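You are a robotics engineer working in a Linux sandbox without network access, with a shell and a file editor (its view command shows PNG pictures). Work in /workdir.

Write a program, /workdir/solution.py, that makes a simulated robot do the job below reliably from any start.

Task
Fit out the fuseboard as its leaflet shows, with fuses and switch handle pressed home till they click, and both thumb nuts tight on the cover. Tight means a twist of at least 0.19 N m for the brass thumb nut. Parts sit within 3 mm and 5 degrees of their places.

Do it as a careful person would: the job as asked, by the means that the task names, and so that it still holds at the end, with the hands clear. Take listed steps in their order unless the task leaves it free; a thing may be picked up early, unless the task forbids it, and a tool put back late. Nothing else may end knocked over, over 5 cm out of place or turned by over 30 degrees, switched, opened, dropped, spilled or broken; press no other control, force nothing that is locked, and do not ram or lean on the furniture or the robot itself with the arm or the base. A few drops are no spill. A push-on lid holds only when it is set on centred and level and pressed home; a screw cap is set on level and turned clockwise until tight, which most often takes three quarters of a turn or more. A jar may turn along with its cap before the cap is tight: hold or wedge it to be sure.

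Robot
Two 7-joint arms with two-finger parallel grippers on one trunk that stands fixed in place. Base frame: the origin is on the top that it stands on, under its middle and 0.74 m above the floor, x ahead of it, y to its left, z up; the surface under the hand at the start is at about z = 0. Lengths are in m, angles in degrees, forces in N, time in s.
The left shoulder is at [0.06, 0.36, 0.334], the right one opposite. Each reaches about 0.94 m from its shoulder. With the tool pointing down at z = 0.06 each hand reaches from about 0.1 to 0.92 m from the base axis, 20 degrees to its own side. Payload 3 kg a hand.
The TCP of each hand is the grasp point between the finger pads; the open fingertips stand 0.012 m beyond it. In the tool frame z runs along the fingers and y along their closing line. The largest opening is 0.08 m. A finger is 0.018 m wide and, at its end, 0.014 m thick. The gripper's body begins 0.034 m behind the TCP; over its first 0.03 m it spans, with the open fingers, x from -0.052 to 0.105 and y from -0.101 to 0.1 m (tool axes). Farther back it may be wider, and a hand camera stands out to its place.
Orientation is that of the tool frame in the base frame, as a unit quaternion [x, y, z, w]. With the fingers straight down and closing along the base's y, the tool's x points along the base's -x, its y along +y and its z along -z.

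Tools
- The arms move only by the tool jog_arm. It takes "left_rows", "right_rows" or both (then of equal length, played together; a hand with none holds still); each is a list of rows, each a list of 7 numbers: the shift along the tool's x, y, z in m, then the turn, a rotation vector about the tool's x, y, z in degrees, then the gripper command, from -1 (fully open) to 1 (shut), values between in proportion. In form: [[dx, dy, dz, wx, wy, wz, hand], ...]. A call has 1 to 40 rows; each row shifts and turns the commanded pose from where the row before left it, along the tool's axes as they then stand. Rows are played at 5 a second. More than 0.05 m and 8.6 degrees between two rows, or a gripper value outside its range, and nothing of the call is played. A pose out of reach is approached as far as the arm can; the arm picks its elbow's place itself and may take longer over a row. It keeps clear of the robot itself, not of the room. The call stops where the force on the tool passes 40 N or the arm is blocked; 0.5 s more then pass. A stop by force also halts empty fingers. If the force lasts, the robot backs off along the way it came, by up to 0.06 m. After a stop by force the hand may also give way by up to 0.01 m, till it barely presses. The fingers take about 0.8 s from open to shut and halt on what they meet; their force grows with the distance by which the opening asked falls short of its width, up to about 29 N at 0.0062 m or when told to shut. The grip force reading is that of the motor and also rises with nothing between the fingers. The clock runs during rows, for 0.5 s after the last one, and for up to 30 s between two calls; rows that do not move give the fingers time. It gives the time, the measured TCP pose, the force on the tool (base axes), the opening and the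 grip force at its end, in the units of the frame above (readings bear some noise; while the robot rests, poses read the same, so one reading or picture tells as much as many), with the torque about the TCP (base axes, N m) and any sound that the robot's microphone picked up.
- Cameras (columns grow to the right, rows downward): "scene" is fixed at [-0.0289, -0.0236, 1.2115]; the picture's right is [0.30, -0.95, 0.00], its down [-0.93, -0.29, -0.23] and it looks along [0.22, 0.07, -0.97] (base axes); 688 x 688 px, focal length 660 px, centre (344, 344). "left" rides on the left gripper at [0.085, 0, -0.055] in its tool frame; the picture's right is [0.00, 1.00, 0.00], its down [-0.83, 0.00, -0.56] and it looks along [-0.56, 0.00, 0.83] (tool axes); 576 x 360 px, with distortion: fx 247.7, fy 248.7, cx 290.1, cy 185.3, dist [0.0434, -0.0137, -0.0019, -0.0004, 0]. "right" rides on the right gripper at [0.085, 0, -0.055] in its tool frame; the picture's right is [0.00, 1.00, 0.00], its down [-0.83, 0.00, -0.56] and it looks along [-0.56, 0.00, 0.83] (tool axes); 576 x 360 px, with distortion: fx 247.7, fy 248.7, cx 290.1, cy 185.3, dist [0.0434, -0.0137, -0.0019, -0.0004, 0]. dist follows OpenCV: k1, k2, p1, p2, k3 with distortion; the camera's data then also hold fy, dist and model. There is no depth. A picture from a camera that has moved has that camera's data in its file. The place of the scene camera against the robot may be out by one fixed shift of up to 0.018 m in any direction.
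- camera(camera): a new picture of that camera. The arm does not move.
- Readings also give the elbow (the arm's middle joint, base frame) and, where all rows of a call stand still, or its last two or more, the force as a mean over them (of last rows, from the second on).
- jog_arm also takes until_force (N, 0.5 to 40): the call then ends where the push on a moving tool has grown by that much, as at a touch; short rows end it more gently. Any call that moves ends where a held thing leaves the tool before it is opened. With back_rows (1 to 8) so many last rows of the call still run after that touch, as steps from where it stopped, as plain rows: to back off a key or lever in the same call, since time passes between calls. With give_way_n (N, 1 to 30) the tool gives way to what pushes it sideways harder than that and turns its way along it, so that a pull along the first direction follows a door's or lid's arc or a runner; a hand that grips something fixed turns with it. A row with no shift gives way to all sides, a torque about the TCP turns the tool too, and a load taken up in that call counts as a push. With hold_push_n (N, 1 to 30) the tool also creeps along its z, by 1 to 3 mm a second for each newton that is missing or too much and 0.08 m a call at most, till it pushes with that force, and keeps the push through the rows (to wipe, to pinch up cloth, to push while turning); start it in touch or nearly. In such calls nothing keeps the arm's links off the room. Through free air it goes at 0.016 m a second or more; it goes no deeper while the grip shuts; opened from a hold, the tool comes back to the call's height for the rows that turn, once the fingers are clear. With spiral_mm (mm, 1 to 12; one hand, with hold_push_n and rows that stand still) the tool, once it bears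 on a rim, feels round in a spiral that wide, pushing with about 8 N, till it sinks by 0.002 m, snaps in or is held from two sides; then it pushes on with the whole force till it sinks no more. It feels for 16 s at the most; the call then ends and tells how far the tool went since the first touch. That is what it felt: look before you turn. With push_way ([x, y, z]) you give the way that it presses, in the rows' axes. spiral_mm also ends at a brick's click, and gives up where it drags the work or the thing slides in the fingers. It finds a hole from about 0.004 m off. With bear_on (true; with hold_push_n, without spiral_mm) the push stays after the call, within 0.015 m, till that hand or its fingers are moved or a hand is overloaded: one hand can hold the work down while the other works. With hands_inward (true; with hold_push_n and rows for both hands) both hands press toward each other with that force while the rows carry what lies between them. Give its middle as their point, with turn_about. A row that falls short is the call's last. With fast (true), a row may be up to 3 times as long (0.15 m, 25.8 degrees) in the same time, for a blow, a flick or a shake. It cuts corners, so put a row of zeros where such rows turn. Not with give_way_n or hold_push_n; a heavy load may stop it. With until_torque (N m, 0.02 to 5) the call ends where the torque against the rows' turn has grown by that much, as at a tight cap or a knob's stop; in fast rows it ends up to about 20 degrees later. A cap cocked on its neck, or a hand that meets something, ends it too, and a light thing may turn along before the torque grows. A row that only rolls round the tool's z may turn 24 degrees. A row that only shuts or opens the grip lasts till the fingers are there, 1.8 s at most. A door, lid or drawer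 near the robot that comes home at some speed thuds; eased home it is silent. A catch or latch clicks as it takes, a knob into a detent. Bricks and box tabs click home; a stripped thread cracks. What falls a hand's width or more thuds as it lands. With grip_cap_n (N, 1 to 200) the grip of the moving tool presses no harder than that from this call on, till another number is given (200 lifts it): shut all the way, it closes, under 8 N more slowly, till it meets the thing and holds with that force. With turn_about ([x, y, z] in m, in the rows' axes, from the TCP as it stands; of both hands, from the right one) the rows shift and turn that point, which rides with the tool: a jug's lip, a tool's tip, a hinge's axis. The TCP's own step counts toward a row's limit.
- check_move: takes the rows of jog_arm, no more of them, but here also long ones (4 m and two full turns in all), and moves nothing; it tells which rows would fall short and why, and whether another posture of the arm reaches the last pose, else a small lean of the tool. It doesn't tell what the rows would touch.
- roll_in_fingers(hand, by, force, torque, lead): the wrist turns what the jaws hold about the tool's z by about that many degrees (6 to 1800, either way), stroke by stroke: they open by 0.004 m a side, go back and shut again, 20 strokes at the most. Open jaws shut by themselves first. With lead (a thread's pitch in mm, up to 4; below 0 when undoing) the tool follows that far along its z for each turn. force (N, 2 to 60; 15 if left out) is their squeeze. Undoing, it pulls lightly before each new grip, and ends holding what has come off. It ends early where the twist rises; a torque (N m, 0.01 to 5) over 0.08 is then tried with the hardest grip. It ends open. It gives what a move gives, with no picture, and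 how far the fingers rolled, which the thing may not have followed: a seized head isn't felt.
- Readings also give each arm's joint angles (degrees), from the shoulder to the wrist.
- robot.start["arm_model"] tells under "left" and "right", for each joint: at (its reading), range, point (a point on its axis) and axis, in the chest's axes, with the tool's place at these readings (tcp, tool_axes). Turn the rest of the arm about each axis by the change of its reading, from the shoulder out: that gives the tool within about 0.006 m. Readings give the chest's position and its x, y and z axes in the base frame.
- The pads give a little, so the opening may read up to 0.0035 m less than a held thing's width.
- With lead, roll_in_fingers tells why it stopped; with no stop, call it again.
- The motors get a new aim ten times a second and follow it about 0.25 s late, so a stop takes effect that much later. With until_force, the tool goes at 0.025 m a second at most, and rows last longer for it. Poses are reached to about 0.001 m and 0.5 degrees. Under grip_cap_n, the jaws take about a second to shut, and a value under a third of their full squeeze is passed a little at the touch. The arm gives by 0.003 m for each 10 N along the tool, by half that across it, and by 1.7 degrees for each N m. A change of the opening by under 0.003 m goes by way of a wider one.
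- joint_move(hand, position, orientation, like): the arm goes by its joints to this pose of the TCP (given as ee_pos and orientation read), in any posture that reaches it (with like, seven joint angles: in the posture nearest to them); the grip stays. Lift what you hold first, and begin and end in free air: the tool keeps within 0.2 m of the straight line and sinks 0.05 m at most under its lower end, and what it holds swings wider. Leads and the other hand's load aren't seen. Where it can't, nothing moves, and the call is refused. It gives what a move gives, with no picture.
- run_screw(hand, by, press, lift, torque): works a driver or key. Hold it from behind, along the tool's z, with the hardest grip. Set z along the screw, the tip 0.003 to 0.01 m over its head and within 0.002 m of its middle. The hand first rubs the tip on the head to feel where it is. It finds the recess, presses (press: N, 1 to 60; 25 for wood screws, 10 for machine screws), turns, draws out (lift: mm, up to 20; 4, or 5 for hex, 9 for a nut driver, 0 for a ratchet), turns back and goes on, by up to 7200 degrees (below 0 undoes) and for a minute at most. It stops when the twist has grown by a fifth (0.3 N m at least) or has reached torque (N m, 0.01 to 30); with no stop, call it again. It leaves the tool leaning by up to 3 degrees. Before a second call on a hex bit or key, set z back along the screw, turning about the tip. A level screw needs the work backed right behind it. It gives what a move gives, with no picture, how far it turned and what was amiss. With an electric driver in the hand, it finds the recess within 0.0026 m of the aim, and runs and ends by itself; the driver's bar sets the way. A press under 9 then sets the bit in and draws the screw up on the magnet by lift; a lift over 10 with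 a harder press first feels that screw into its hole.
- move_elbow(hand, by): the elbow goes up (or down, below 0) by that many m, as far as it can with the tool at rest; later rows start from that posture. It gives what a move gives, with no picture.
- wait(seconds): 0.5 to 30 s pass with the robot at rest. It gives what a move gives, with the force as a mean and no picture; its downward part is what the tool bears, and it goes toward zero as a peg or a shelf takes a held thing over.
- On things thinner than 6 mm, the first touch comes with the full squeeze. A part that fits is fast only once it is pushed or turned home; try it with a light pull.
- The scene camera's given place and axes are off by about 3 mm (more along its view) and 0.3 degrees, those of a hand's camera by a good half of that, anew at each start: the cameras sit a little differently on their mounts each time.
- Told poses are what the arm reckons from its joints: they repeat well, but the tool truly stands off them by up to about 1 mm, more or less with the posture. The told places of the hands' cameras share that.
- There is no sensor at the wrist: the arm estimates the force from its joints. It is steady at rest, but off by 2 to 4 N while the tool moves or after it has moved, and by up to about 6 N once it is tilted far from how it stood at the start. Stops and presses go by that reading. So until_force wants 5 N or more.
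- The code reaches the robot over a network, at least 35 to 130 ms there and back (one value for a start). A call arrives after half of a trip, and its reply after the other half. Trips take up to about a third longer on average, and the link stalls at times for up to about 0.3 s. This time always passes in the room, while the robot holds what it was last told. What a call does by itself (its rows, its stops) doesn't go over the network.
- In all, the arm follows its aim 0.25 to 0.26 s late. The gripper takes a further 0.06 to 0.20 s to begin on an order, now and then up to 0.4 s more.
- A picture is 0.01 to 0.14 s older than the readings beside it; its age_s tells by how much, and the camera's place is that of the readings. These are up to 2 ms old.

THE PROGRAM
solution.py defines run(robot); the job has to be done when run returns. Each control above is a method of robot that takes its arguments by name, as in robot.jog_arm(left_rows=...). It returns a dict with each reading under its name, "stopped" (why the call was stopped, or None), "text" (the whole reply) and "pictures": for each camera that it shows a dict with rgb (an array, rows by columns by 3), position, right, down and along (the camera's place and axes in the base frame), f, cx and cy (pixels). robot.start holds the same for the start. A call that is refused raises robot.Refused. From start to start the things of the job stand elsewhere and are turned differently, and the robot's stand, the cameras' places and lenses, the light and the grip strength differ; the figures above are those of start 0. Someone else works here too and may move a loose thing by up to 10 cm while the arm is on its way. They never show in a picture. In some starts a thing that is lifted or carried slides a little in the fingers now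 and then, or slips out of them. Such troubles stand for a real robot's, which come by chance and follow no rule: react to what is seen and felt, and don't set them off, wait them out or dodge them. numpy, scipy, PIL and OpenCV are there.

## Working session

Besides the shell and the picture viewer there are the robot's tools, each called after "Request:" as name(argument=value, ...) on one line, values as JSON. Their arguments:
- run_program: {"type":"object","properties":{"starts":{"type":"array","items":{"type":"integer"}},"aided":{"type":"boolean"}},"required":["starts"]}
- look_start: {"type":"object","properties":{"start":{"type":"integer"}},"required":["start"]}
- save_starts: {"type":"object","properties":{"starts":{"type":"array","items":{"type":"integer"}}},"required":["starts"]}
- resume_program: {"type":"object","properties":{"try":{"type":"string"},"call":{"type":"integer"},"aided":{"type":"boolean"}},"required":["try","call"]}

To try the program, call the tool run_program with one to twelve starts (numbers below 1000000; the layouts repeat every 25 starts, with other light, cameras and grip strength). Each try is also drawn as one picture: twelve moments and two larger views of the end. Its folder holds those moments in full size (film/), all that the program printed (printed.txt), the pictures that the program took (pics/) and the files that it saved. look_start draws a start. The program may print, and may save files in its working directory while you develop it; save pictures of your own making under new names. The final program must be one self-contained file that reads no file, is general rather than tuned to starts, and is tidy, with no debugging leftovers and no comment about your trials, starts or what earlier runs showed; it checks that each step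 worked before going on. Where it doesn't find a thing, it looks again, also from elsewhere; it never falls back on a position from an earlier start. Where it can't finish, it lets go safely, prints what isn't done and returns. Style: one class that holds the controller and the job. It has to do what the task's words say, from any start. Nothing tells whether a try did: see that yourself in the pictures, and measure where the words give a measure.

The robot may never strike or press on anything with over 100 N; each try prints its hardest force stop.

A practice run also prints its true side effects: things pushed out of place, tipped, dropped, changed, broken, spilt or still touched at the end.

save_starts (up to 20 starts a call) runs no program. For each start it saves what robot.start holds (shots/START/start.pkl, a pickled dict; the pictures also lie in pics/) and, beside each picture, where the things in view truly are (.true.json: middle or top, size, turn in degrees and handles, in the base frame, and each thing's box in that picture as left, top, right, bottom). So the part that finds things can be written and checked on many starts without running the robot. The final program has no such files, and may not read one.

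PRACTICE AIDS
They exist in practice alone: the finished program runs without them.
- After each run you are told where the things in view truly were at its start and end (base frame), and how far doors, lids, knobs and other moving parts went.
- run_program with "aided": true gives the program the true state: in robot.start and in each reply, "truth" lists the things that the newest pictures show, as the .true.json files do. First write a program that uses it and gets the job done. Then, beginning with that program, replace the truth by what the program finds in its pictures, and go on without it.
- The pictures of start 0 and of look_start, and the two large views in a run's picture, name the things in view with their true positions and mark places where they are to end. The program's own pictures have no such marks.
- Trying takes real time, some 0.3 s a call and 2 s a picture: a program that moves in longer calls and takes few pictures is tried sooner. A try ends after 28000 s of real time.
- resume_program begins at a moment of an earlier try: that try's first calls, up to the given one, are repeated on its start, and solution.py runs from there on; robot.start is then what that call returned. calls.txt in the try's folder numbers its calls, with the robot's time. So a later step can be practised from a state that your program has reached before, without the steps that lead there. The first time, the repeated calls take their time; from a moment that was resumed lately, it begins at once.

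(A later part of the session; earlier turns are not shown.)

Request:
run_program(starts=[27,42,29,33,38], aided=true)

```text
start 27: the program ran to its end; ended at 1064 s after 651 calls; force stops 0; side effects: none; picture: runs/027_start27/film.png
truly, at the start (base frame, m): spare fuseboard middle [0.335, -0.2, 0.06], turned -90.0 degrees; red fuse shield middle [0.485, -0.464, 0.008], turned 8.0 degrees; blue fuse shield middle [0.347, -0.431, 0.008], turned 91.0 degrees; white fuse shield middle [0.236, -0.602, 0.008], turned -77.0 degrees; green fuse shield middle [0.226, -0.499, 0.008], turned 49.0 degrees; white fuse shield middle [0.48, -0.322, 0.008], turned 44.0 degrees; yellow fuse shield middle [0.523, -0.583, 0.008], turned 38.0 degrees; clear fuse cover middle [0.401, 0.14, 0.033], turned -90.0 degrees; red fuse carrier middle [0.278, 0.314, 0.02], turned -27.0 degrees; white fuse carrier middle [0.466, -0.159, 0.02], turned 89.0 degrees; green fuse carrier middle [0.508, 0.055, 0.02], turned 27.0 degrees; white fuse carrier middle [0.207, 0.079, 0.02], turned -161.0 degrees; main switch handle middle [0.356, -0.548, 0.012], turned -129.0 degrees; brass thumb nut middle [0.431, -0.451, 0.007], turned -36.0 degrees; brass thumb nut middle [0.218, -0.324, 0.007], turned 56.0 degrees; fuseboard leaflet middle [0.668, -0.305, 0.133], turned -93.0 degrees
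truly, at the end (base frame, m): spare fuseboard middle [0.335, -0.2, 0.06], turned -91.0 degrees; red fuse shield middle [0.336, -0.09, 0.066], turned 89.0 degrees; blue fuse shield middle [0.335, -0.122, 0.066], turned 89.0 degrees; white fuse shield middle [0.335, -0.218, 0.066], turned 89.0 degrees; green fuse shield middle [0.335, -0.186, 0.066], turned 89.0 degrees; white fuse shield middle [0.336, -0.154, 0.066], turned -91.0 degrees; yellow fuse shield middle [0.334, -0.25, 0.066], turned 89.0 degrees; clear fuse cover middle [0.336, -0.169, 0.09], turned -91.0 degrees; red fuse carrier middle [0.336, -0.09, 0.083], turned -91.0 degrees; blue fuse carrier middle [0.336, -0.121, 0.083], turned -91.0 degrees; white fuse carrier middle [0.335, -0.154, 0.083], turned 89.0 degrees; green fuse carrier middle [0.334, -0.186, 0.083], turned -90.0 degrees; white fuse carrier middle [0.335, -0.218, 0.083], turned 89.0 degrees; yellow fuse carrier middle [0.334, -0.25, 0.083], turned -92.0 degrees; main switch handle middle [0.333, -0.33, 0.082], turned 90.0 degrees; brass thumb nut middle [0.336, -0.06, 0.115], turned 20.0 degrees
The fuseboard is fitted out.
calls 647 clock 1063.8 cpu 189

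start 42: the program ran to its end; ended at 1381 s after 812 calls; force stops 0; side effects: none; picture: runs/027_start42/film.png
truly, at the start (base frame, m): spare fuseboard middle [0.323, 0.111, 0.06], turned -97.0 degrees; red fuse shield middle [0.478, -0.101, 0.008], turned 34.0 degrees; blue fuse shield middle [0.511, -0.006, 0.008], turned -27.0 degrees; white fuse shield middle [0.21, -0.252, 0.008], turned -21.0 degrees; green fuse shield middle [0.596, -0.136, 0.008], turned 180.0 degrees; white fuse shield middle [0.379, -0.192, 0.008], turned 24.0 degrees; yellow fuse shield middle [0.589, -0.222, 0.008], turned -92.0 degrees; clear fuse cover middle [0.477, 0.298, 0.033], turned -92.0 degrees; red fuse carrier middle [0.619, 0.415, 0.02], turned 124.0 degrees; blue fuse carrier middle [0.547, 0.24, 0.02], turned -179.0 degrees; white fuse carrier middle [0.356, 0.396, 0.011], turned -140.0 degrees; green fuse carrier middle [0.192, 0.481, 0.02], turned -63.0 degrees; white fuse carrier middle [0.417, 0.568, 0.02], turned 178.0 degrees; yellow fuse carrier middle [0.361, 0.476, 0.011], turned 103.0 degrees; main switch handle middle [0.495, 0.089, 0.012], turned 165.0 degrees; brass thumb nut middle [0.22, -0.138, 0.007], turned -112.0 degrees
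truly, at the end (base frame, m): spare fuseboard middle [0.322, 0.111, 0.06], turned -98.0 degrees; white fuse shield middle [0.319, 0.093, 0.066], turned 82.0 degrees; green fuse shield middle [0.324, 0.126, 0.066], turned -98.0 degrees; yellow fuse shield middle [0.316, 0.061, 0.066], turned -98.0 degrees; clear fuse cover middle [0.325, 0.141, 0.09], turned -97.0 degrees; white fuse carrier middle [0.32, 0.093, 0.083], turned 82.0 degrees; green fuse carrier middle [0.324, 0.125, 0.083], turned -98.0 degrees; yellow fuse carrier middle [0.316, 0.061, 0.083], turned -98.0 degrees; main switch handle middle [0.305, -0.018, 0.082], turned 82.0 degrees; brass thumb nut middle [0.312, 0.032, 0.115], turned 8.0 degrees; white pizza box left lid wing middle [0.182, -0.962, 0.002], turned to 0.0 degrees (shut 90.0, open 0.0); white pizza box lid flap middle [0.29, -0.852, 0.002], turned to 0.0 degrees (shut 90.0, open 0.0); white pizza box lid middle [0.29, -0.965, 0.002], turned to 0.0 degrees (shut 90.0, open 0.0); white pizza box left back ear middle [0.172, -1.084, 0.002], turned to 0.0 degrees (shut 90.0, open 0.0); white pizza box right lid wing middle [0.398, -0.962, 0.002], turned to 0.0 degrees (shut 90.0, open 0.0); white pizza box back wall middle [0.29, -1.083, 0.002], turned to -0.0 degrees (shut 90.0, open 0.0)
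truly, parts that move: white pizza box left lid wing turns from 90 (shut) to 0 (open) degrees: 0 at the start, 0 to 0 on the way, 0 at the end; white pizza box lid flap turns from 90 (shut) to 0 (open) degrees: 0 at the start, 0 to 0 on the way, 0 at the end; white pizza box lid turns from 90 (shut) to 0 (open) degrees: 0 at the start, 0 to 0 on the way, 0 at the end; white pizza box left back ear turns from 90 (shut) to 0 (open) degrees: 0 at the start, 0 to 0 on the way, 0 at the end; white pizza box right lid wing turns from 90 (shut) to 0 (open) degrees: 0 at the start, 0 to 0 on the way, 0 at the end; white pizza box back wall turns from 90 (shut) to 0 (open) degrees: -0 at the start, -0 to -0 on the way, -0 at the end
The green carrier slipped out of the fingers.
The green carrier slipped out of the fingers.
The green carrier slipped out of the fingers.
The fuseboard is fitted out.
calls 812 clock 1380.5 cpu 230

start 29: the program ran to its end; ended at 942 s after 587 calls; force stops 0; side effects: none; picture: runs/027_start29/film.png
truly, at the start (base frame, m): spare fuseboard middle [0.288, -0.015, 0.06], turned -88.0 degrees; red fuse shield middle [0.478, -0.291, 0.008], turned -2.0 degrees; blue fuse shield middle [0.13, -0.107, 0.008], turned -57.0 degrees; white fuse shield middle [0.064, -0.198, 0.008], turned 176.0 degrees; green fuse shield middle [0.199, -0.277, 0.008], turned 74.0 degrees; white fuse shield middle [0.352, -0.3, 0.008], turned -1.0 degrees; yellow fuse shield middle [0.466, -0.026, 0.008], turned 109.0 degrees; clear fuse cover middle [0.512, 0.308, 0.033], turned -167.0 degrees; red fuse carrier middle [0.511, 0.431, 0.02], turned -23.0 degrees; blue fuse carrier middle [0.417, 0.085, 0.02], turned -25.0 degrees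; white fuse carrier middle [0.347, 0.375, 0.02], turned -12.0 degrees; white fuse carrier middle [0.474, 0.194, 0.02], turned 68.0 degrees; yellow fuse carrier middle [0.32, 0.208, 0.02], turned 74.0 degrees; main switch handle middle [0.505, -0.374, 0.012], turned -5.0 degrees; brass thumb nut middle [0.353, -0.408, 0.007], turned -74.0 degrees; brass thumb nut middle [0.404, 0.007, 0.007], turned -134.0 degrees
truly, at the end (base frame, m): spare fuseboard middle [0.286, -0.015, 0.06], turned -90.0 degrees; red fuse shield middle [0.285, 0.095, 0.066], turned 90.0 degrees; blue fuse shield middle [0.285, 0.064, 0.066], turned 90.0 degrees; white fuse shield middle [0.285, -0.032, 0.066], turned 90.0 degrees; green fuse shield middle [0.286, 0.0, 0.066], turned -90.0 degrees; white fuse shield middle [0.285, 0.031, 0.066], turned 91.0 degrees; yellow fuse shield middle [0.286, -0.064, 0.066], turned 90.0 degrees; clear fuse cover middle [0.285, 0.017, 0.09], turned 91.0 degrees; red fuse carrier middle [0.285, 0.095, 0.083], turned -91.0 degrees; blue fuse carrier middle [0.285, 0.063, 0.083], turned -90.0 degrees; white fuse carrier middle [0.286, -0.033, 0.083], turned -90.0 degrees; green fuse carrier middle [0.285, 0.0, 0.083], turned 90.0 degrees; white fuse carrier middle [0.285, 0.031, 0.083], turned 90.0 degrees; yellow fuse carrier middle [0.286, -0.064, 0.083], turned -90.0 degrees; main switch handle middle [0.286, -0.145, 0.082], turned 90.0 degrees; brass thumb nut middle [0.286, -0.095, 0.115], turned -164.0 degrees
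The fuseboard is fitted out.
calls 584 clock 941.5 cpu 115

start 33: the program ran to its end; ended at 954 s after 588 calls; force stops 0; side effects: none; picture: runs/027_start33/film.png
truly, at the start (base frame, m): spare fuseboard middle [0.333, 0.148, 0.06], turned -87.0 degrees; red fuse shield middle [0.539, -0.211, 0.008], turned 177.0 degrees; blue fuse shield middle [0.537, -0.005, 0.008], turned -52.0 degrees; white fuse shield middle [0.34, -0.152, 0.008], turned 176.0 degrees; green fuse shield middle [0.417, -0.165, 0.008], turned -127.0 degrees; white fuse shield middle [0.154, 0.098, 0.008], turned 136.0 degrees; yellow fuse shield middle [0.491, -0.346, 0.008], turned 40.0 degrees; clear fuse cover middle [0.514, 0.418, 0.033], turned 176.0 degrees; red fuse carrier middle [0.118, 0.48, 0.02], turned -160.0 degrees; blue fuse carrier middle [0.512, 0.277, 0.02], turned -152.0 degrees; white fuse carrier middle [0.393, 0.524, 0.02], turned -158.0 degrees; green fuse carrier middle [0.078, 0.562, 0.02], turned -142.0 degrees; white fuse carrier middle [0.496, 0.518, 0.02], turned 44.0 degrees; yellow fuse carrier middle [0.173, 0.432, 0.02], turned -163.0 degrees; main switch handle middle [0.518, 0.098, 0.012], turned 35.0 degrees; brass thumb nut middle [0.457, 0.042, 0.007], turned -104.0 degrees
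truly, at the end (base frame, m): spare fuseboard middle [0.332, 0.147, 0.06], turned -88.0 degrees; red fuse shield middle [0.327, 0.257, 0.066], turned 92.0 degrees; blue fuse shield middle [0.328, 0.225, 0.066], turned 92.0 degrees; white fuse shield middle [0.33, 0.193, 0.066], turned -88.0 degrees; green fuse shield middle [0.331, 0.161, 0.066], turned -88.0 degrees; white fuse shield middle [0.333, 0.129, 0.066], turned -88.0 degrees; yellow fuse shield middle [0.334, 0.096, 0.066], turned 92.0 degrees; clear fuse cover middle [0.33, 0.178, 0.09], turned 93.0 degrees; red fuse carrier middle [0.327, 0.257, 0.083], turned 92.0 degrees; blue fuse carrier middle [0.329, 0.225, 0.083], turned 92.0 degrees; white fuse carrier middle [0.332, 0.129, 0.083], turned 92.0 degrees; green fuse carrier middle [0.331, 0.161, 0.083], turned 92.0 degrees; white fuse carrier middle [0.33, 0.193, 0.083], turned -88.0 degrees; yellow fuse carrier middle [0.334, 0.099, 0.084], turned -88.0 degrees; main switch handle middle [0.337, 0.017, 0.082], turned 93.0 degrees; brass thumb nut middle [0.326, 0.287, 0.115], turned -59.0 degrees
The fuseboard is fitted out.
calls 588 clock 953.8 cpu 133

start 38: the program ran to its end; ended at 1200 s after 700 calls; force stops 0; side effects: none; picture: runs/027_start38/film.png
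truly, at the start (base frame, m): spare fuseboard middle [0.27, -0.059, 0.06], turned -92.0 degrees; red fuse shield middle [0.564, -0.351, 0.008], turned 145.0 degrees; blue fuse shield middle [0.232, -0.32, 0.008], turned -161.0 degrees; white fuse shield middle [0.245, -0.499, 0.008], turned -66.0 degrees; green fuse shield middle [0.403, -0.415, 0.008], turned -58.0 degrees; white fuse shield middle [0.439, -0.123, 0.008], turned -148.0 degrees; yellow fuse shield middle [0.445, -0.26, 0.008], turned 80.0 degrees; clear fuse cover middle [0.446, 0.267, 0.033], turned 103.0 degrees; red fuse carrier middle [0.444, -0.02, 0.02], turned 10.0 degrees; blue fuse carrier middle [0.122, 0.138, 0.02], turned 13.0 degrees; white fuse carrier middle [0.366, 0.463, 0.02], turned -14.0 degrees; green fuse carrier middle [0.105, -0.007, 0.02], turned -9.0 degrees; white fuse carrier middle [0.056, 0.197, 0.02], turned 154.0 degrees; yellow fuse carrier middle [0.212, 0.456, 0.02], turned 156.0 degrees; main switch handle middle [0.35, -0.301, 0.012], turned -176.0 degrees; brass thumb nut middle [0.303, -0.325, 0.007], turned 84.0 degrees
truly, at the end (base frame, m): spare fuseboard middle [0.269, -0.057, 0.06], turned -93.0 degrees; red fuse shield middle [0.275, 0.052, 0.066], turned -93.0 degrees; blue fuse shield middle [0.273, 0.02, 0.066], turned -93.0 degrees; white fuse shield middle [0.268, -0.075, 0.066], turned 87.0 degrees; green fuse shield middle [0.27, -0.043, 0.066], turned 87.0 degrees; white fuse shield middle [0.272, -0.012, 0.066], turned -93.0 degrees; yellow fuse shield middle [0.267, -0.107, 0.066], turned -93.0 degrees; clear fuse cover middle [0.271, -0.028, 0.091], turned 87.0 degrees; red fuse carrier middle [0.275, 0.052, 0.083], turned 86.0 degrees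; blue fuse carrier middle [0.273, 0.021, 0.083], turned -93.0 degrees; white fuse carrier middle [0.271, -0.012, 0.083], turned -93.0 degrees; green fuse carrier middle [0.27, -0.044, 0.084], turned -93.0 degrees; white fuse carrier middle [0.268, -0.075, 0.083], turned -93.0 degrees; yellow fuse carrier middle [0.266, -0.107, 0.083], turned -93.0 degrees; main switch handle middle [0.262, -0.187, 0.082], turned 87.0 degrees; brass thumb nut middle [0.276, 0.083, 0.115], turned 54.0 degrees
The yellow carrier slipped out of the fingers.
The fuseboard is fitted out.
calls 688 clock 1199.6 cpu 187
```

```bash
cd /workdir; for r in 27 42 29 33 38; do echo == $r; python dev/sum.py 027_start$r | sed -E 's/ [hb]-?[0-9]?\.[0-9]+//g; s/ <snap>/!/g' | cut -c1-330; done
```

```text
== 27
 LOOKROUND#0
#36 t73 shield -110: r0 s.89
#61 t137 shield -78: r10 fetch-FAIL#68 r20 fetch-FAIL#73 r20DETOUR SET_DOWN#84 l0 s.90
#123 t223 shield -46: l10 s.98
#146 t250 shield -14: r28DETOUR SET_DOWN#159 l0 s.92
#199 t324 shield 18: r10 s.98
#226 t362 shield 50: r10 s.78
#249 t386 carrier -110: r0 sp! s.56
#274 t416 carrier -78: l0 sp! s.76
#301 t455 carrier -46: l0 sp! s.84
#325 t483 carrier -14: l0 sp! s.68
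#349 t514 carrier 18: r0 sp! s.75
#376 t550 carrier 50: r0DETOUR SET_DOWN#387 l33DETOUR SET_DOWN#412 l0 sp! s.77
#448 t650 handle 130: r28! s.92
#474 t685 free_nuts: r10 plan_next_move-FAIL#474 l0DETOUR~~~~ SET_DOWN#491 l0
#502 t752 cover -30: l0 s.84
#525 t781 nut -140: r10 sp s.83 TIGHTEN r108 T+ T+
#585 t926 nut 80: l0 s.81 TIGHTEN l108 T+ T+
#647 t1064
== 42
 LOOKROUND#0
#37 t78 shield -110: r0 s.75
#63 t146 shield -78: r0 s.87
#86 t171 shield -46: r10 s.98
#109 t197 shield -14: r0 s.85
#132 t223 shield 18: l20 s.99
#158 t262 shield 50: r0 s.74
#184 t295 carrier -110: l0 sp! s.68
#210 t332 carrier -78: r0 sp! s.53
#238 t373 carrier -46: l10 sp! s.86
#264 t410 carrier -14: l40DETOUR SET_DOWN#275 <thud> STOP#280( stopped in row 1 (left hand): the held ) NEW#288(green carrier) l0DETOUR SET_DOWN#302 l33DETOUR SET_DOWN#324 <thud> NOTRAVEL#325 way_to-FAIL#325 NEW#332(green carrier) l0DETOUR SET_DOWN#345 NEW#359(green carrier) l52DETOUR SET_DOWN#372 LOST#384(green carrier) NEW#393
#465 t713 carrier 18: r10DETOUR SET_DOWN#480 r52DETOUR SET_DOWN#502 l0 sp! s.83
#540 t831 carrier 50: l7DETOUR SET_DOWN#551 l52DETOUR SET_DOWN#573 l0 sp! s.76
#609 t921 handle 130: l0! s.91
#633 t946 free_nuts: l33DETOUR l0
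#633 t946 cover -30: r0 s.84
#660 t1014 nut -140: l10 s.77 TIGHTEN r108 T- T+ T+
#725 t1183 nut 80: l33DETOUR SET_DOWN#739 l0 s.81 TIGHTEN l108 T- T+ T+
#812 t1380
== 29
 LOOKROUND#0
#37 t77 shield -110: l10 s.82
#60 t134 shield -78: l0 s.90
#84 t163 shield -46: l0 s.99
#107 t191 shield -14: l20 s.81
#131 t224 shield 18: l0DETOUR SET_DOWN#143 l0 s.99
#178 t280 shield 50: l0 s.89
#201 t304 carrier -110: l0 sp! s.59
#225 t337 carrier -78: r0 sp! s.56
#252 t372 carrier -46: r0 sp! s.78
#276 t403 carrier -14: l48DETOUR SET_DOWN#289 l52DETOUR SET_DOWN#311 r0 sp! s.53
#349 t508 carrier 18: r0 sp! s.75
#373 t540 carrier 50: r0 sp! s.59
#397 t572 handle 130: r10! s.95
#421 t598 free_nuts: r0 l10
#421 t598 cover -30: l0 s.75
#447 t648 nut -140: r0 s.78 TIGHTEN r108 T+ T+
#507 t780 nut 80: l10~~~ press_home-FAIL#533 sp press_home-FAIL#539 s.76 TIGHTEN l108 T+ T+
#584 t942
== 33
 LOOKROUND#0
#37 t75 shield -110: r0 s.75
#64 t144 shield -78: r10 s.89
#87 t175 shield -46: r10 s.97
#110 t201 shield -14: r0 s.88
#133 t226 shield 18: r28 s.98
#157 t255 shield 50: r0 fetch-FAIL#164 r0 fetch-FAIL#169 r10 s.80
#192 t292 carrier -110: l48DETOUR SET_DOWN#205 r0 sp! s.53
#244 t383 carrier -78: r0 sp! s.56
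#268 t420 carrier -46: l10 sp! s.87
#294 t457 carrier -14: l33DETOUR SET_DOWN#305 l0 sp! s.77
#341 t522 carrier 18: l10 sp! s.78
#365 t552 carrier 50: l48DETOUR SET_DOWN#376 l0 sp! s.73
#414 t614 handle 130: l0! s.92
#438 t640 free_nuts: l0 l0
#438 t640 cover -30: l0 s.83
#461 t673 nut -140: r10 s.80 TIGHTEN r108 T- T+ T+
#524 t827 nut 80: r0 press_home-FAIL#543 s.65 TIGHTEN r108 T+ T+
#588 t954
== 38
 LOOKROUND#0
#37 t81 shield -110: r0 s.90
#63 t147 shield -78: r48DETOUR SET_DOWN#74 r0 s.90
#108 t215 shield -46: l0 s.97
#134 t251 shield -14: r10 s.91
#159 t287 shield 18: r28 s.99
#182 t316 shield 50: l0 s.73
#209 t354 carrier -110: l0 sp! s.52
#233 t385 carrier -78: r0 sp! s.59
#260 t426 carrier -46: l10 sp! s.79
#286 t469 carrier -14: l20 sp! s.64
#311 t503 carrier 18: r0DETOUR SET_DOWN#325 l0 sp! s.78
#364 t578 carrier 50: l40DETOUR SET_DOWN#376 STOP#377( stopped (left hand): the arm was blocke) NOTRAVEL#377 way_to-FAIL#377 set_down-FAIL#377 PUT_ASIDE#377 SET_DOWN#377 l0 LOST#395(yellow carrier) fetch-FAIL#396 NEW#401(yellow carrier) r0DETOUR SET_DOWN#415 r33DETOUR STOP#437( stopped in row 6 (right hand): the held) fetch-FAIL
#490 t779 handle 130: l0! s.85
#517 t814 free_nuts: l0 l10
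#517 t814 cover -30: r0 s.90
#543 t860 nut -140: l0 s.71 TIGHTEN l108 T- T+ T+
#607 t1002 nut 80: l10~~~~ CHECK#615 fetch-FAIL#615 l10~~ CHECK#617 NOTRAVEL#617 fetch-FAIL#617 l10~~~ CHECK#619 NOTRAVEL#619 fetch-FAIL#619 l10~~~ CHECK#621 NOTRAVEL#621 fetch-FAIL#621 l20 press_home-FAIL#640 s.69 TIGHTEN l108 T- T+ T+
#688 t1200
```

View /workdir/runs/027_start27/film.png

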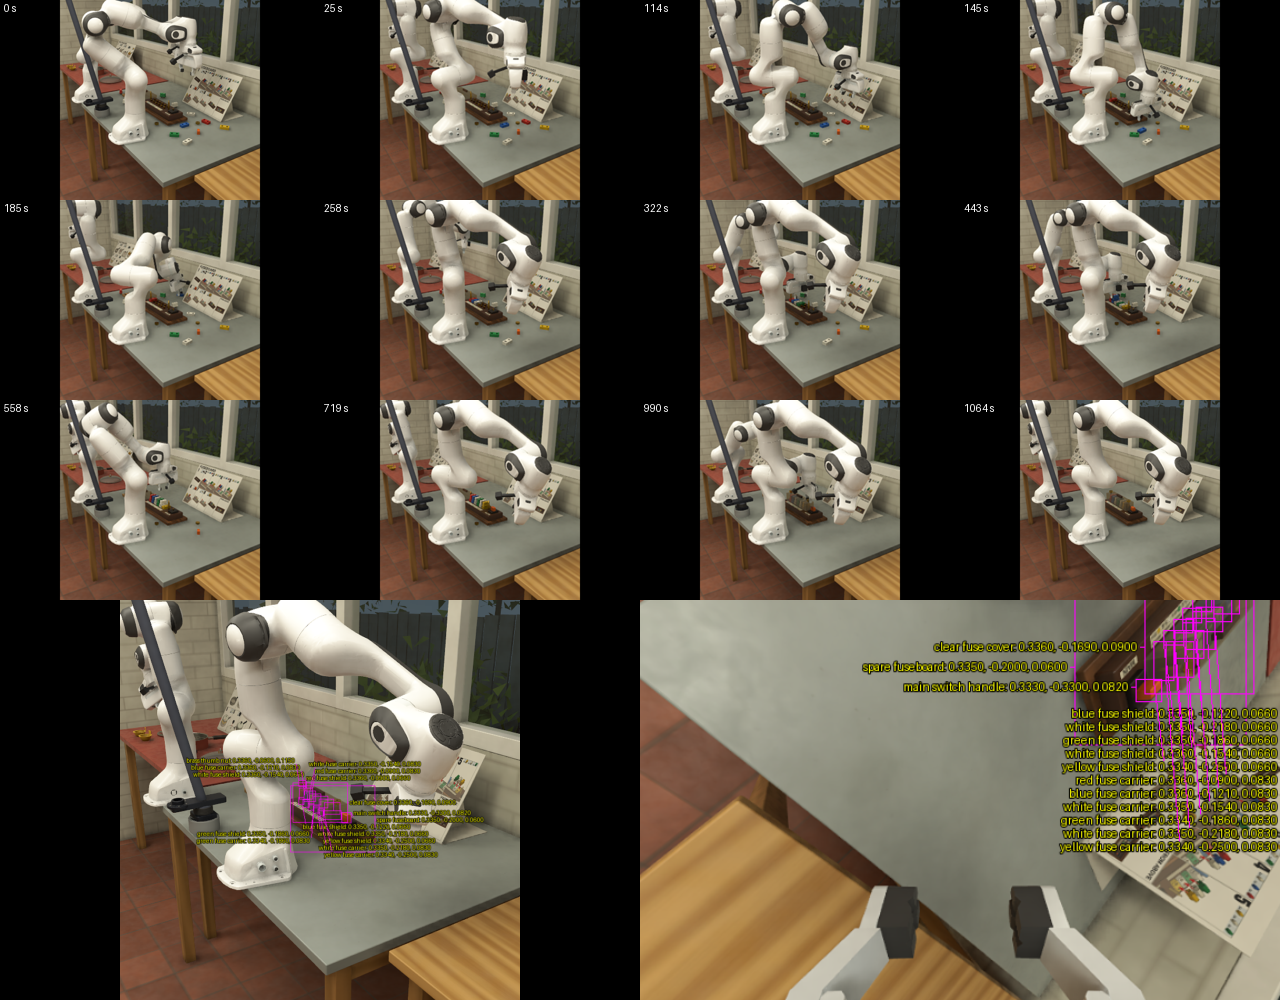

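```bash
cd /workdir && python dev/sum.py 027_start38 364 402 210 | grep -v "^obs <[a-z]* \(nut\|shie\|cov\|hand\)" ; python dev/sum.py 027_start38 | sed -E 's/ [hb]-?[0-9]?\.[0-9]+//g; s/ <snap>/!/g' | grep "carrier 50" | cut -c300-
```

```text
#364 t578 l 3  (269.3 -78.1 185.3 y87.2 l179.9) F [0.0 -2.4 0.7] Tz -0.03 w52.5 g0
< insert True 1.0s
< install <white carrier (269.1 -76.4 63.7 y-92.6 l0.0) 0.78> 5.5s
CHECKPOINT 364
> install carrier 50
< plan_next_move <plan leftDETOUR c3.8 pick(212.7 458.9 39.4 y-114.1 l140.0) hold(-23.4 -0.0 31.5 y90.0 l140.0) open 28.8 to(575.0 300.0 0.0 y90.0 l0.0)> 4.1s
> fetch <yellow carrier (211.7 456.8 0.2 y155.9 l0.0) 0.72> <plan leftDETOUR c3.8 pick(212.7 458.9 39.4 y-114.1 l140.0) hold(-23.4 -0.0 31.5 y90.0 l140.0) open 28.8 to(575.0 300.0 0.0 y90.0 l0.0)>
#365 t584 l 1  (269.4 -78.2 185.3 y87.4 l179.8) F [0.0 -2.8 0.6] Tz 0.01 w28.4 g0
#366 t586 joint l   (405.9 302.3 178.5 y167.2 l160.9) F [-0.7 -2.6 1.4] Tz -0.11 w28.4 g0 [18 -8 -11 151 3 56 -6] off4
#367 t588 joint l   (227.9 493.6 185.3 y-113.8 l140.3) F [0.5 -1.8 2.1] Tz -0.15 w28.4 g0 [-34 -20 -15 163 8 74 15] off1
obs <yellow carrier (211.7 456.7 0.2 y156.5 l0.0) 0.76> moved 0.1 0.6
#370 t590 l 4  (212.4 459.0 79.2 y-113.6 l139.9) F [-0.4 -2.6 3.2] Tz 0.0 w28.4 g0
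obs <yellow carrier (212.2 456.7 0.5 y156.0 l0.0) 0.74> moved 0.6 0.5
#372 t592 l 8 uf9 (212.7 458.7 39.3 y-114.2 l139.9) F [-1.9 -1.9 3.4] Tz 0.12 w28.4 g0
#373 t593 l 1  (212.7 458.7 39.3 y-114.2 l139.9) F [-1.5 -2.2 3.6] Tz 0.06 w17.5 g24
#375 t594 l 2  (212.6 459.1 59.4 y-114.0 l139.9) F [-1.0 -2.4 1.6] Tz -0.09 w17.5 g24
#376 t596 l 5  (227.9 494.6 185.3 y-114.0 l139.9) F [-1.4 -2.2 1.3] Tz -0.16 w17.5 g24
< fetch True
> set_down left arr(1 4 4)
#377 t599 joint l   (608.8 324.8 191.5 y-177.4 l139.4) F [-1.9 -0.9 1.6] Tz -0.06 w17.5 g24 [2 35 0 88 3 98 4] off3 STOP stopped (left hand): the arm was blocked (hand on something outside); the command
TRAVEL FAILED left [ 5. 38.  0. 84.  3. 98.  4.] from [ 2. 35.  0. 88.  3. 98.  4.]
< way_to None
< set_down False
> put_aside left
> set_down left arr(12 4 4)
#378 t602 joint l   (471.1 333.3 360.8 y-179.5 l179.7) F [1.8 -1.0 0.2] Tz -0.03 w17.5 g24 [3 -25 0 140 0 65 4] off1
#379 t604 joint l   (446.7 10.9 185.2 y119.7 l140.0) F [1.4 -0.2 -0.2] Tz 0.08 w17.5 g24 [47 29 -1 99 -9 91 -12] off0
< way_to <way (425.8 48.1 39.0 y119.7 l139.9)>
< measure_load <ns>  hold (-23.5 0.2 31.2 y89.8 l139.9) score 0.89 TRUE err [ 0.9 -0.2  0.6] yaw 30.0 tilt 0 z [0.146 0.185]
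#382 t606 l 5  (425.2 48.1 68.9 y119.8 l140.1) F [0.2 -3.1 0.2] Tz -0.03 w17.5 g24
< measure_load <ns>  hold (-23.5 0.2 31.2 y89.8 l139.9) score 0.90 TRUE err [ 0.4 -0.   0.3] yaw 30.0 tilt 0 z [0.029 0.069]
#384 t609 l 11 uf8 (425.9 47.6 39.5 y119.7 l139.9) F [0.3 -1.3 5.4] Tz 0.06 w17.5 g24
#385 t610 l 1  (426.0 47.5 39.6 y119.7 l140.1) F [1.3 -1.8 2.2] Tz 0.08 w17.5 g24
#386 t612 l 1  (426.0 47.5 39.5 y119.7 l140.1) F [1.1 -1.4 1.7] Tz 0.07 w29.4 g0
#387 t613 l 4  (425.5 47.6 79.1 y119.7 l140.2) F [-0.5 -1.2 -1.0] Tz -0.16 w29.4 g0
#388 t614 l 4  (446.1 11.5 185.0 y119.7 l140.1) F [0.3 -1.5 -0.1] Tz -0.1 w29.4 g0
obs <yellow carrier (425.3 49.5 0.0 y30.1 l0.0) 0.75> moved 0.6 0.1
< set_down True
< put_aside None
< plan_next_move <plan left c0.5 pick(425.3 49.5 36.9 y30.1 l180.0) hold(-0.0 0.0 36.9 y-0.0 l180.0) open 51.7 to(267.7 -108.4 63.7 y87.4 l0.0)>
> fetch <yellow carrier (425.3 49.5 0.0 y30.1 l0.0) 0.75> <plan left c0.5 pick(425.3 49.5 36.9 y30.1 l180.0) hold(-0.0 0.0 36.9 y-0.0 l180.0) open 51.7 to(267.7 -108.4 63.7 y87.4 l0.0)>
#390 t616 l 1  (446.2 11.4 185.0 y119.8 l140.1) F [0.0 -1.6 -0.4] Tz -0.1 w51.5 g0
#391 t619 joint l   (425.3 49.1 184.6 y30.1 l179.8) F [0.6 -3.5 0.0] Tz -0.01 w51.5 g0 [-20 4 60 141 -5 37 -106] off4
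obs <yellow carrier (425.2 48.9 0.1 y29.6 l0.0) 0.84> moved 0.6 0.5
#394 t620 l 4  (424.9 48.4 76.8 y29.7 l179.9) F [-0.2 -1.4 3.6] Tz 0.08 w51.5 g0
obs <yellow carrier None 0.00>   LOST
#396 t622 l 5  (425.1 49.0 185.0 y30.3 l179.8) F [-0.3 -2.1 0.1] Tz -0.08 w51.5 g0
< fetch False
#397 t624 l 1  (425.2 49.0 184.8 y30.3 l179.8) F [-0.2 -2.1 0.4] Tz -0.08 w0.0 g19
#398 t627 joint l   (424.5 10.2 286.5 y89.8 l145.9) F [0.5 -3.3 -0.3] Tz 0.06 w0.0 g19 [49 11 3 110 -21 87 -32] off2
#400 t629 joint l   (463.0 55.6 287.3 y-170.5 l145.9) F [-2.3 -3.4 1.7] Tz -0.25 w0.0 g19 [32 11 -3 110 21 87 32] off2
obs <yellow carrier (437.2 140.9 13.7 y6.6 l97.0) 0.68>  NEW
< plan_next_move <plan rightDETOUR c2.7 pick(405.2 137.2 19.1 y6.6 l180.0) hold(32.2 -0.0 5.4 y0.0 l83.0) open 51.7 to(459.5 -386.5 13.7 y-143.4 l97.0)> 17.7s
> fetch <yellow carrier (437.2 140.9 13.7 y6.6 l97.0) 0.68> <plan rightDETOUR c2.7 pick(405.2 137.2 19.1 y6.6 l180.0) hold(32.2 -0.0 5.4 y0.0 l83.0) open 51.7 to(459.5 -386.5 13.7 y-143.4 l97.0)>
#402 t650 joint l   (468.2 517.2 306.9 y-160.8 l150.2) F [-1.7 -1.4 1.0] Tz 0.05 w0.0 g18 [1 0 -27 121 10 88 -7] off1
ght hand): the held) fetch-FAIL#437 NEW#442(yellow carrier) r52DETOUR SET_DOWN#453 r10 sp! s.61
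```

```bash
cd /workdir && python dev/sum.py 027_start29 528 547 190 | grep -v "^obs"; echo; python dev/sum.py 027_start33 538 549 190 | grep -v "^obs"; echo;  python dev/sum.py 027_start38 635 646 190 | grep -v "^obs"
```

```text
< measure_load <ns>  hold (4.6 0.1 17.5 y90.2 l169.8) score 0.71 TRUE err [ 0.3 -0.6  1.1] yaw -132.0 tilt 0 z [0.166 0.18]
< measure_board (286.7 -15.3 -0.4 y-88.3 l0.1)  score 0.41
#529 t820 l 4  (287.8 -96.2 144.8 y31.9 l170.0) F [0.8 0.8 -0.8] Tz -0.13 w24.0 g30
< measure_load <ns>  hold (4.6 0.1 17.5 y90.2 l169.8) score 0.73 TRUE err [ 0.  -0.5  0.8] yaw -132.0 tilt 0 z [0.126 0.14]
< measure_board (287.1 -15.3 -1.5 y-88.7 l0.1)  score 0.46
#531 t821 l 1  (287.7 -96.1 138.0 y31.4 l170.0) F [2.0 0.6 0.6] Tz -0.06 w24.0 g30
> press_home left (287.5 -96.0 130.8 y31.5 l169.9) False
#532 t822 l 3 uf7 (288.3 -95.6 132.6 y31.3 l169.9) F [1.0 1.3 1.4] Tz -0.17 w24.0 g30 STOP stopped in row 3 (left hand): the force on the tool changed by as much as was asked; the co
#533 t824 l 3  (288.3 -95.7 132.6 y31.9 l170.0) F [0.6 5.0 10.6] Tz -0.13 w24.0 g29
< press_home False
#534 t825 l 2  (287.4 -95.5 144.0 y31.9 l170.0) F [2.1 0.1 -1.2] Tz -0.03 w24.0 g30
< measure_load <ns>  hold (4.7 0.1 17.7 y90.2 l169.8) score 0.71 TRUE err [-0.3  0.3  0.7] yaw -132.0 tilt 0 z [0.125 0.139]
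< measure_board (285.1 -15.8 -1.8 y-89.1 l0.1)  score 0.44
#536 t826 l 1  (284.0 -96.5 138.1 y31.5 l170.0) F [1.7 0.8 -0.6] Tz -0.01 w24.0 g29
> press_home left (284.9 -96.2 130.9 y31.1 l169.8) False
#537 t827 l 3 uf7 (284.8 -96.3 135.9 y31.4 l170.0) F [1.7 2.0 -0.8] Tz -0.03 w24.0 g30 STOP stopped in row 3 (left hand): the force on the tool changed by as much as was asked; the c
> feel_for_seat left 9
#538 t832 l 3  (284.9 -95.3 132.8 y31.4 l170.0) F [0.6 -0.7 0.8] Tz -0.08 w24.0 g29 STOP stopped in row 3 (left hand): it sank and bears again or is held from two sides; the command
< feel_for_seat None
#539 t833 l 3  (285.3 -95.8 132.6 y30.8 l169.7) F [-1.9 2.1 10.7] Tz -0.03 w24.0 g30
< press_home False
#540 t834 l 2  (285.2 -95.0 144.1 y30.8 l169.6) F [0.1 0.3 0.5] Tz -0.11 w24.0 g29
< measure_load <ns>  hold (4.7 0.1 17.7 y90.2 l169.8) score 0.68 TRUE err [-0.6 -0.4  0.8] yaw -130.0 tilt 0 z [0.125 0.139]
< measure_board (285.3 -15.3 -1.6 y-89.3 l0.1)  score 0.45
#542 t835 l 1  (284.2 -95.7 138.1 y30.8 l169.6) F [0.8 0.5 -0.2] Tz 0.03 w24.0 g30
> press_home left (284.6 -96.0 131.0 y30.9 l169.9) False
#543 t837 l 3 uf7 (284.7 -95.9 132.5 y30.8 l169.6) F [-0.1 -0.1 2.1] Tz -0.12 w24.0 g30 STOP stopped in row 3 (left hand): the force on the tool changed by as much as was asked; the 
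< press_home True
#544 t837 l 1  (284.6 -96.0 132.5 y30.9 l170.1) F [0.5 1.4 1.5] Tz -0.1 w24.0 g29
#545 t839 l 1  (284.6 -95.9 132.4 y30.9 l169.9) F [1.1 0.2 0.9] Tz 0.11 w36.0 g0
#546 t840 l 3  (284.3 -96.0 177.9 y30.9 l169.9) F [0.2 1.2 0.5] Tz -0.08 w36.0 g0
> is_seated left <brass nut None 0.68> (80.0 0.0 114.3 y30.0 l0.0)
< measure_board (285.1 -14.4 0.6 y-89.2 l0.1)  score 0.37
< is_seated True  <brass nut (286.2 -95.3 114.3 y-59.3 l0.0) 0.76>TRUE err [-0.8 -0.3  0.3] yaw -130.0 tilt 0 z [0.114 0.128]

< measure_load <ns>  hold (0.8 -0.1 16.5 y15.1 l179.8) score 0.47 TRUE err [  10.2 -219.7   60. ] yaw -58.0 tilt 0 z [0.108 0.122]
< measure_board (332.2 148.6 -1.0 y-87.2 l0.2)  score 0.52
#539 t844 r 4  (335.9 69.4 142.5 y-41.9 l179.7) F [1.4 -0.1 -1.1] Tz 0.2 w23.8 g24
< measure_load <ns>  hold (0.8 -0.1 16.5 y15.1 l179.8) score 0.49 TRUE err [  10.5 -219.1   17.9] yaw -58.0 tilt 0 z [0.108 0.122]
< measure_board (332.2 148.7 -1.0 y-87.1 l0.1)  score 0.47
#541 t846 r 1  (336.0 69.6 137.1 y-41.9 l179.7) F [1.5 0.7 -1.1] Tz 0.14 w23.8 g24
> press_home right (335.8 69.5 129.9 y-42.1 l179.7) False
#542 t847 r 3 uf7 (336.1 69.2 131.6 y-41.9 l179.7) F [1.3 0.6 -1.3] Tz 0.17 w23.8 g24 STOP stopped in row 3 (right hand): the force on the tool changed by as much as was asked; the c
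#543 t848 r 3  (336.1 69.2 131.6 y-41.9 l179.8) F [-1.0 -2.9 7.9] Tz 0.15 w23.8 g23
< press_home False
#544 t849 r 2  (335.9 69.0 142.9 y-42.1 l179.6) F [1.1 1.3 -1.9] Tz -0.04 w23.5 g24
< measure_load <ns>  hold (0.3 0.0 18.1 y15.1 l179.8) score 0.50 TRUE err [  10.  -219.2   16.8] yaw -58.0 tilt 0 z [0.108 0.122]
< measure_board (331.3 148.2 -0.9 y-87.3 l0.1)  score 0.46
#546 t850 r 1  (334.3 68.9 138.6 y-41.9 l179.7) F [0.4 1.0 -1.9] Tz 0.12 w23.8 g24
> press_home right (335.1 68.6 131.6 y-42.3 l179.7) False
#547 t851 r 3 uf7 (334.7 68.6 132.5 y-41.9 l179.7) F [0.7 0.2 -0.7] Tz 0.24 w23.8 g24 STOP stopped in row 3 (right hand): the force on the tool changed by as much as was asked; the c
< press_home True
#548 t852 r 1  (334.7 68.6 132.5 y-41.9 l179.6) F [0.6 0.3 -0.9] Tz 0.24 w23.8 g24
#549 t853 r 1  (334.6 68.6 132.5 y-42.5 l179.6) F [0.6 0.1 -0.4] Tz 0.23 w35.7 g0

< measure_load <ns>  hold (7.2 0.1 17.1 y46.5 l160.0) score 0.83 TRUE err [  -3.  -219.    58.6] yaw 54.0 tilt 0 z [0.108 0.122]
< measure_board (270.1 -58.4 -1.5 y-92.8 l0.0)  score 0.37
#636 t1077 l 4  (264.8 -138.6 144.1 y12.0 l159.9) F [0.6 -2.4 2.8] Tz -0.2 w24.1 g24
< measure_load <ns>  hold (7.2 0.1 17.1 y46.5 l160.0) score 0.85 TRUE err [ -10.3 -220.5   17.6] yaw 54.0 tilt 0 z [0.108 0.122]
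< measure_board (270.1 -57.9 -1.7 y-92.8 l0.0)  score 0.30
#638 t1078 l 1  (265.3 -138.6 137.9 y12.0 l159.9) F [-0.3 -1.8 2.6] Tz -0.19 w24.1 g24
> press_home left (265.2 -137.9 131.1 y11.9 l160.0) False
#639 t1080 l 3 uf7 (266.3 -137.7 132.8 y12.0 l159.9) F [-0.1 -2.9 3.3] Tz -0.17 w23.8 g24 STOP stopped in row 3 (left hand): the force on the tool changed by as much as was asked; th
#640 t1081 l 3  (266.3 -137.7 132.8 y12.0 l160.1) F [0.6 0.0 12.5] Tz -0.21 w23.8 g24
< press_home False
#641 t1082 l 2  (265.0 -137.5 143.9 y11.7 l159.8) F [0.0 -3.8 0.9] Tz -0.2 w23.8 g24
< measure_load <ns>  hold (7.0 0.1 18.9 y46.5 l160.0) score 0.74 TRUE err [  -9.9 -219.6   15.7] yaw 54.0 tilt 0 z [0.108 0.122]
< measure_board (270.5 -57.5 -0.4 y-92.7 l0.1)  score 0.31
#643 t1083 l 1  (265.7 -137.0 140.7 y12.2 l159.7) F [-0.7 -3.9 3.1] Tz -0.13 w23.8 g24
> press_home left (266.7 -137.3 134.1 y12.1 l159.9) False
#644 t1084 l 3 uf7 (264.9 -137.7 134.1 y12.2 l159.7) F [-0.1 -3.2 4.1] Tz -0.14 w23.8 g24 STOP stopped in row 3 (left hand): the force on the tool changed by as much as was asked; th
< press_home True
#645 t1085 l 1  (264.9 -137.7 134.1 y12.1 l159.7) F [-1.5 -5.4 3.8] Tz -0.14 w23.8 g24
#646 t1087 l 1  (265.5 -137.0 134.3 y12.1 l159.7) F [-0.4 -3.1 3.1] Tz -0.13 w35.6 g0
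```

```bash
cd /workdir && python dev/sum.py 027_start27 62 74 170 | grep -v "^obs <[a-z]* \(nut\|carr\|cov\|hand\)\|^> fetch"; echo; python dev/sum.py 027_start33 158 170 170 | grep -v "^obs <[a-z]* \(nut\|carr\|cov\|hand\)\|^> fetch"; ls runs/027_start38/film runs/027_start38 | head -30 | tr '\n' ' '
```

```text
#62 t140 r 1  (334.7 -89.8 184.6 y-90.2 l179.7) F [-0.6 -0.6 -0.1] Tz 0.02 w63.5 g0
#63 t143 joint r   (464.2 -460.9 185.6 y-88.9 l169.9) F [-0.1 -1.0 0.5] Tz 0.01 w63.5 g0 [32 -10 -50 150 3 39 -110] off2
obs <blue shield (347.3 -431.9 0.8 y91.1 l0.0) 0.80> moved 0.7 0.0
obs <white shield (480.6 -323.1 0.6 y44.6 l0.0) 0.85> moved 0.4 0.1
#66 t145 r 6  (346.7 -432.4 60.7 y-88.9 l170.2) F [-1.1 -0.9 0.6] Tz 0.09 w63.5 g0
obs <blue shield (291.5 -479.8 0.2 y101.8 l0.0) 0.84> moved 73.6 10.7
#68 t147 r 7  (463.5 -460.8 185.2 y-89.1 l170.1) F [0.0 0.2 0.1] Tz 0.07 w63.5 g0
< fetch False
< plan_next_move <plan right c5.5 pick(291.5 -479.7 21.0 y101.8 l160.0) hold(-7.2 0.0 19.5 y-0.0 l160.0) open 57.2 to(335.4 -122.1 58.5 y90.1 l0.0)> 2.1s
#69 t150 r 1  (463.5 -460.6 185.0 y-89.1 l170.1) F [-0.3 -0.2 0.6] Tz 0.14 w57.5 g0
#70 t155 joint r   (296.2 -501.3 184.7 y101.7 l160.2) F [-0.4 0.1 0.2] Tz 0.01 w57.5 g0 [-3 -31 -39 167 -8 54 48] off1
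obs <blue shield (287.1 -484.3 0.0 y101.8 l0.0) 0.81> moved 6.3 0.0
obs <green shield (226.6 -499.3 0.0 y49.4 l0.0) 0.70> moved 0.7 0.1
obs <white shield (236.8 -603.0 0.1 y102.3 l0.0) 0.67> moved 0.4 0.3
#73 t156 r 2  (296.3 -501.3 184.7 y101.9 l160.2) F [-0.2 0.1 0.5] Tz -0.01 w57.5 g0
< fetch False
< plan_next_move <plan rightDETOUR c3.0 pick(288.8 -484.0 21.7 y-168.2 l160.0) hold(-5.7 0.0 21.0 y90.0 l160.0) open 38.1 to(650.0 25.0 0.0 y-150.0 l0.0)> 5.0s
#74 t162 r 1  (296.3 -501.3 184.6 y101.9 l160.2) F [-0.3 -0.1 0.1] Tz 0.04 w38.6 g0

#158 t256 r 1  (332.3 154.8 185.0 y-87.0 l152.0) F [0.7 1.5 -1.6] Tz -0.08 w63.6 g0
#159 t261 joint r   (490.6 -345.3 185.1 y-139.8 l179.7) F [0.8 0.3 -1.2] Tz -0.04 w63.6 g0 [-62 -12 66 149 19 37 -52] off2
obs <yellow shield (490.4 -345.7 0.6 y40.4 l0.0) 0.82> moved 0.5 0.0
#162 t262 r 5  (490.3 -345.6 58.3 y-139.7 l179.9) F [1.4 0.6 -0.3] Tz 0.13 w63.6 g0
obs <yellow shield (467.9 -383.5 0.5 y34.9 l0.0) 0.86> moved 44.0 5.6
#164 t264 r 6  (490.2 -344.9 184.6 y-139.7 l180.0) F [0.9 -0.5 0.0] Tz -0.26 w63.6 g0
< fetch False
< plan_next_move <plan right c1.7 pick(467.9 -383.5 19.0 y-145.1 l180.0) hold(0.0 0.0 18.5 y180.0 l180.0) open 63.2 to(335.2 98.2 58.5 y93.0 l0.0)>
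#165 t266 r 1  (490.3 -344.9 184.9 y-139.7 l179.9) F [0.8 0.0 0.2] Tz -0.21 w63.6 g0
#166 t267 joint r   (467.9 -383.3 184.9 y-145.0 l180.0) F [2.1 1.4 -1.1] Tz -0.08 w63.6 g0 [-60 -16 60 153 24 38 -55] off2
obs <yellow shield (463.4 -390.4 0.1 y36.1 l0.0) 0.83> moved 8.3 1.2
#169 t268 r 2  (467.9 -383.4 184.9 y-145.0 l179.9) F [2.2 1.0 -0.9] Tz -0.11 w63.6 g0
< fetch False
< plan_next_move <plan right c1.8 pick(463.9 -390.1 20.2 y-143.9 l170.0) hold(-2.9 0.0 19.9 y-180.0 l170.0) open 63.2 to(335.2 98.2 58.5 y93.0 l0.0)>
#170 t269 r 1  (467.9 -383.4 184.9 y-145.0 l179.9) F [2.2 1.2 -1.0] Tz -0.11 w63.6 g0
runs/027_start38: calls.txt ck0037.pkl ck0063.pkl ck0108.pkl ck0134.pkl ck0159.pkl ck0182.pkl ck0209.pkl ck0233.pkl ck0260.pkl ck0286.pkl ck0311.pkl ck0364.pkl ck0490.pkl ck0517.pkl ck0543.pkl ck0570.pkl ck0607.pkl ck0649.pkl film film.png log.txt p0005.pkl p0007.pkl p0009.pkl p0011.pkl p0013.pkl p0018.pkl p0020.pkl 
```

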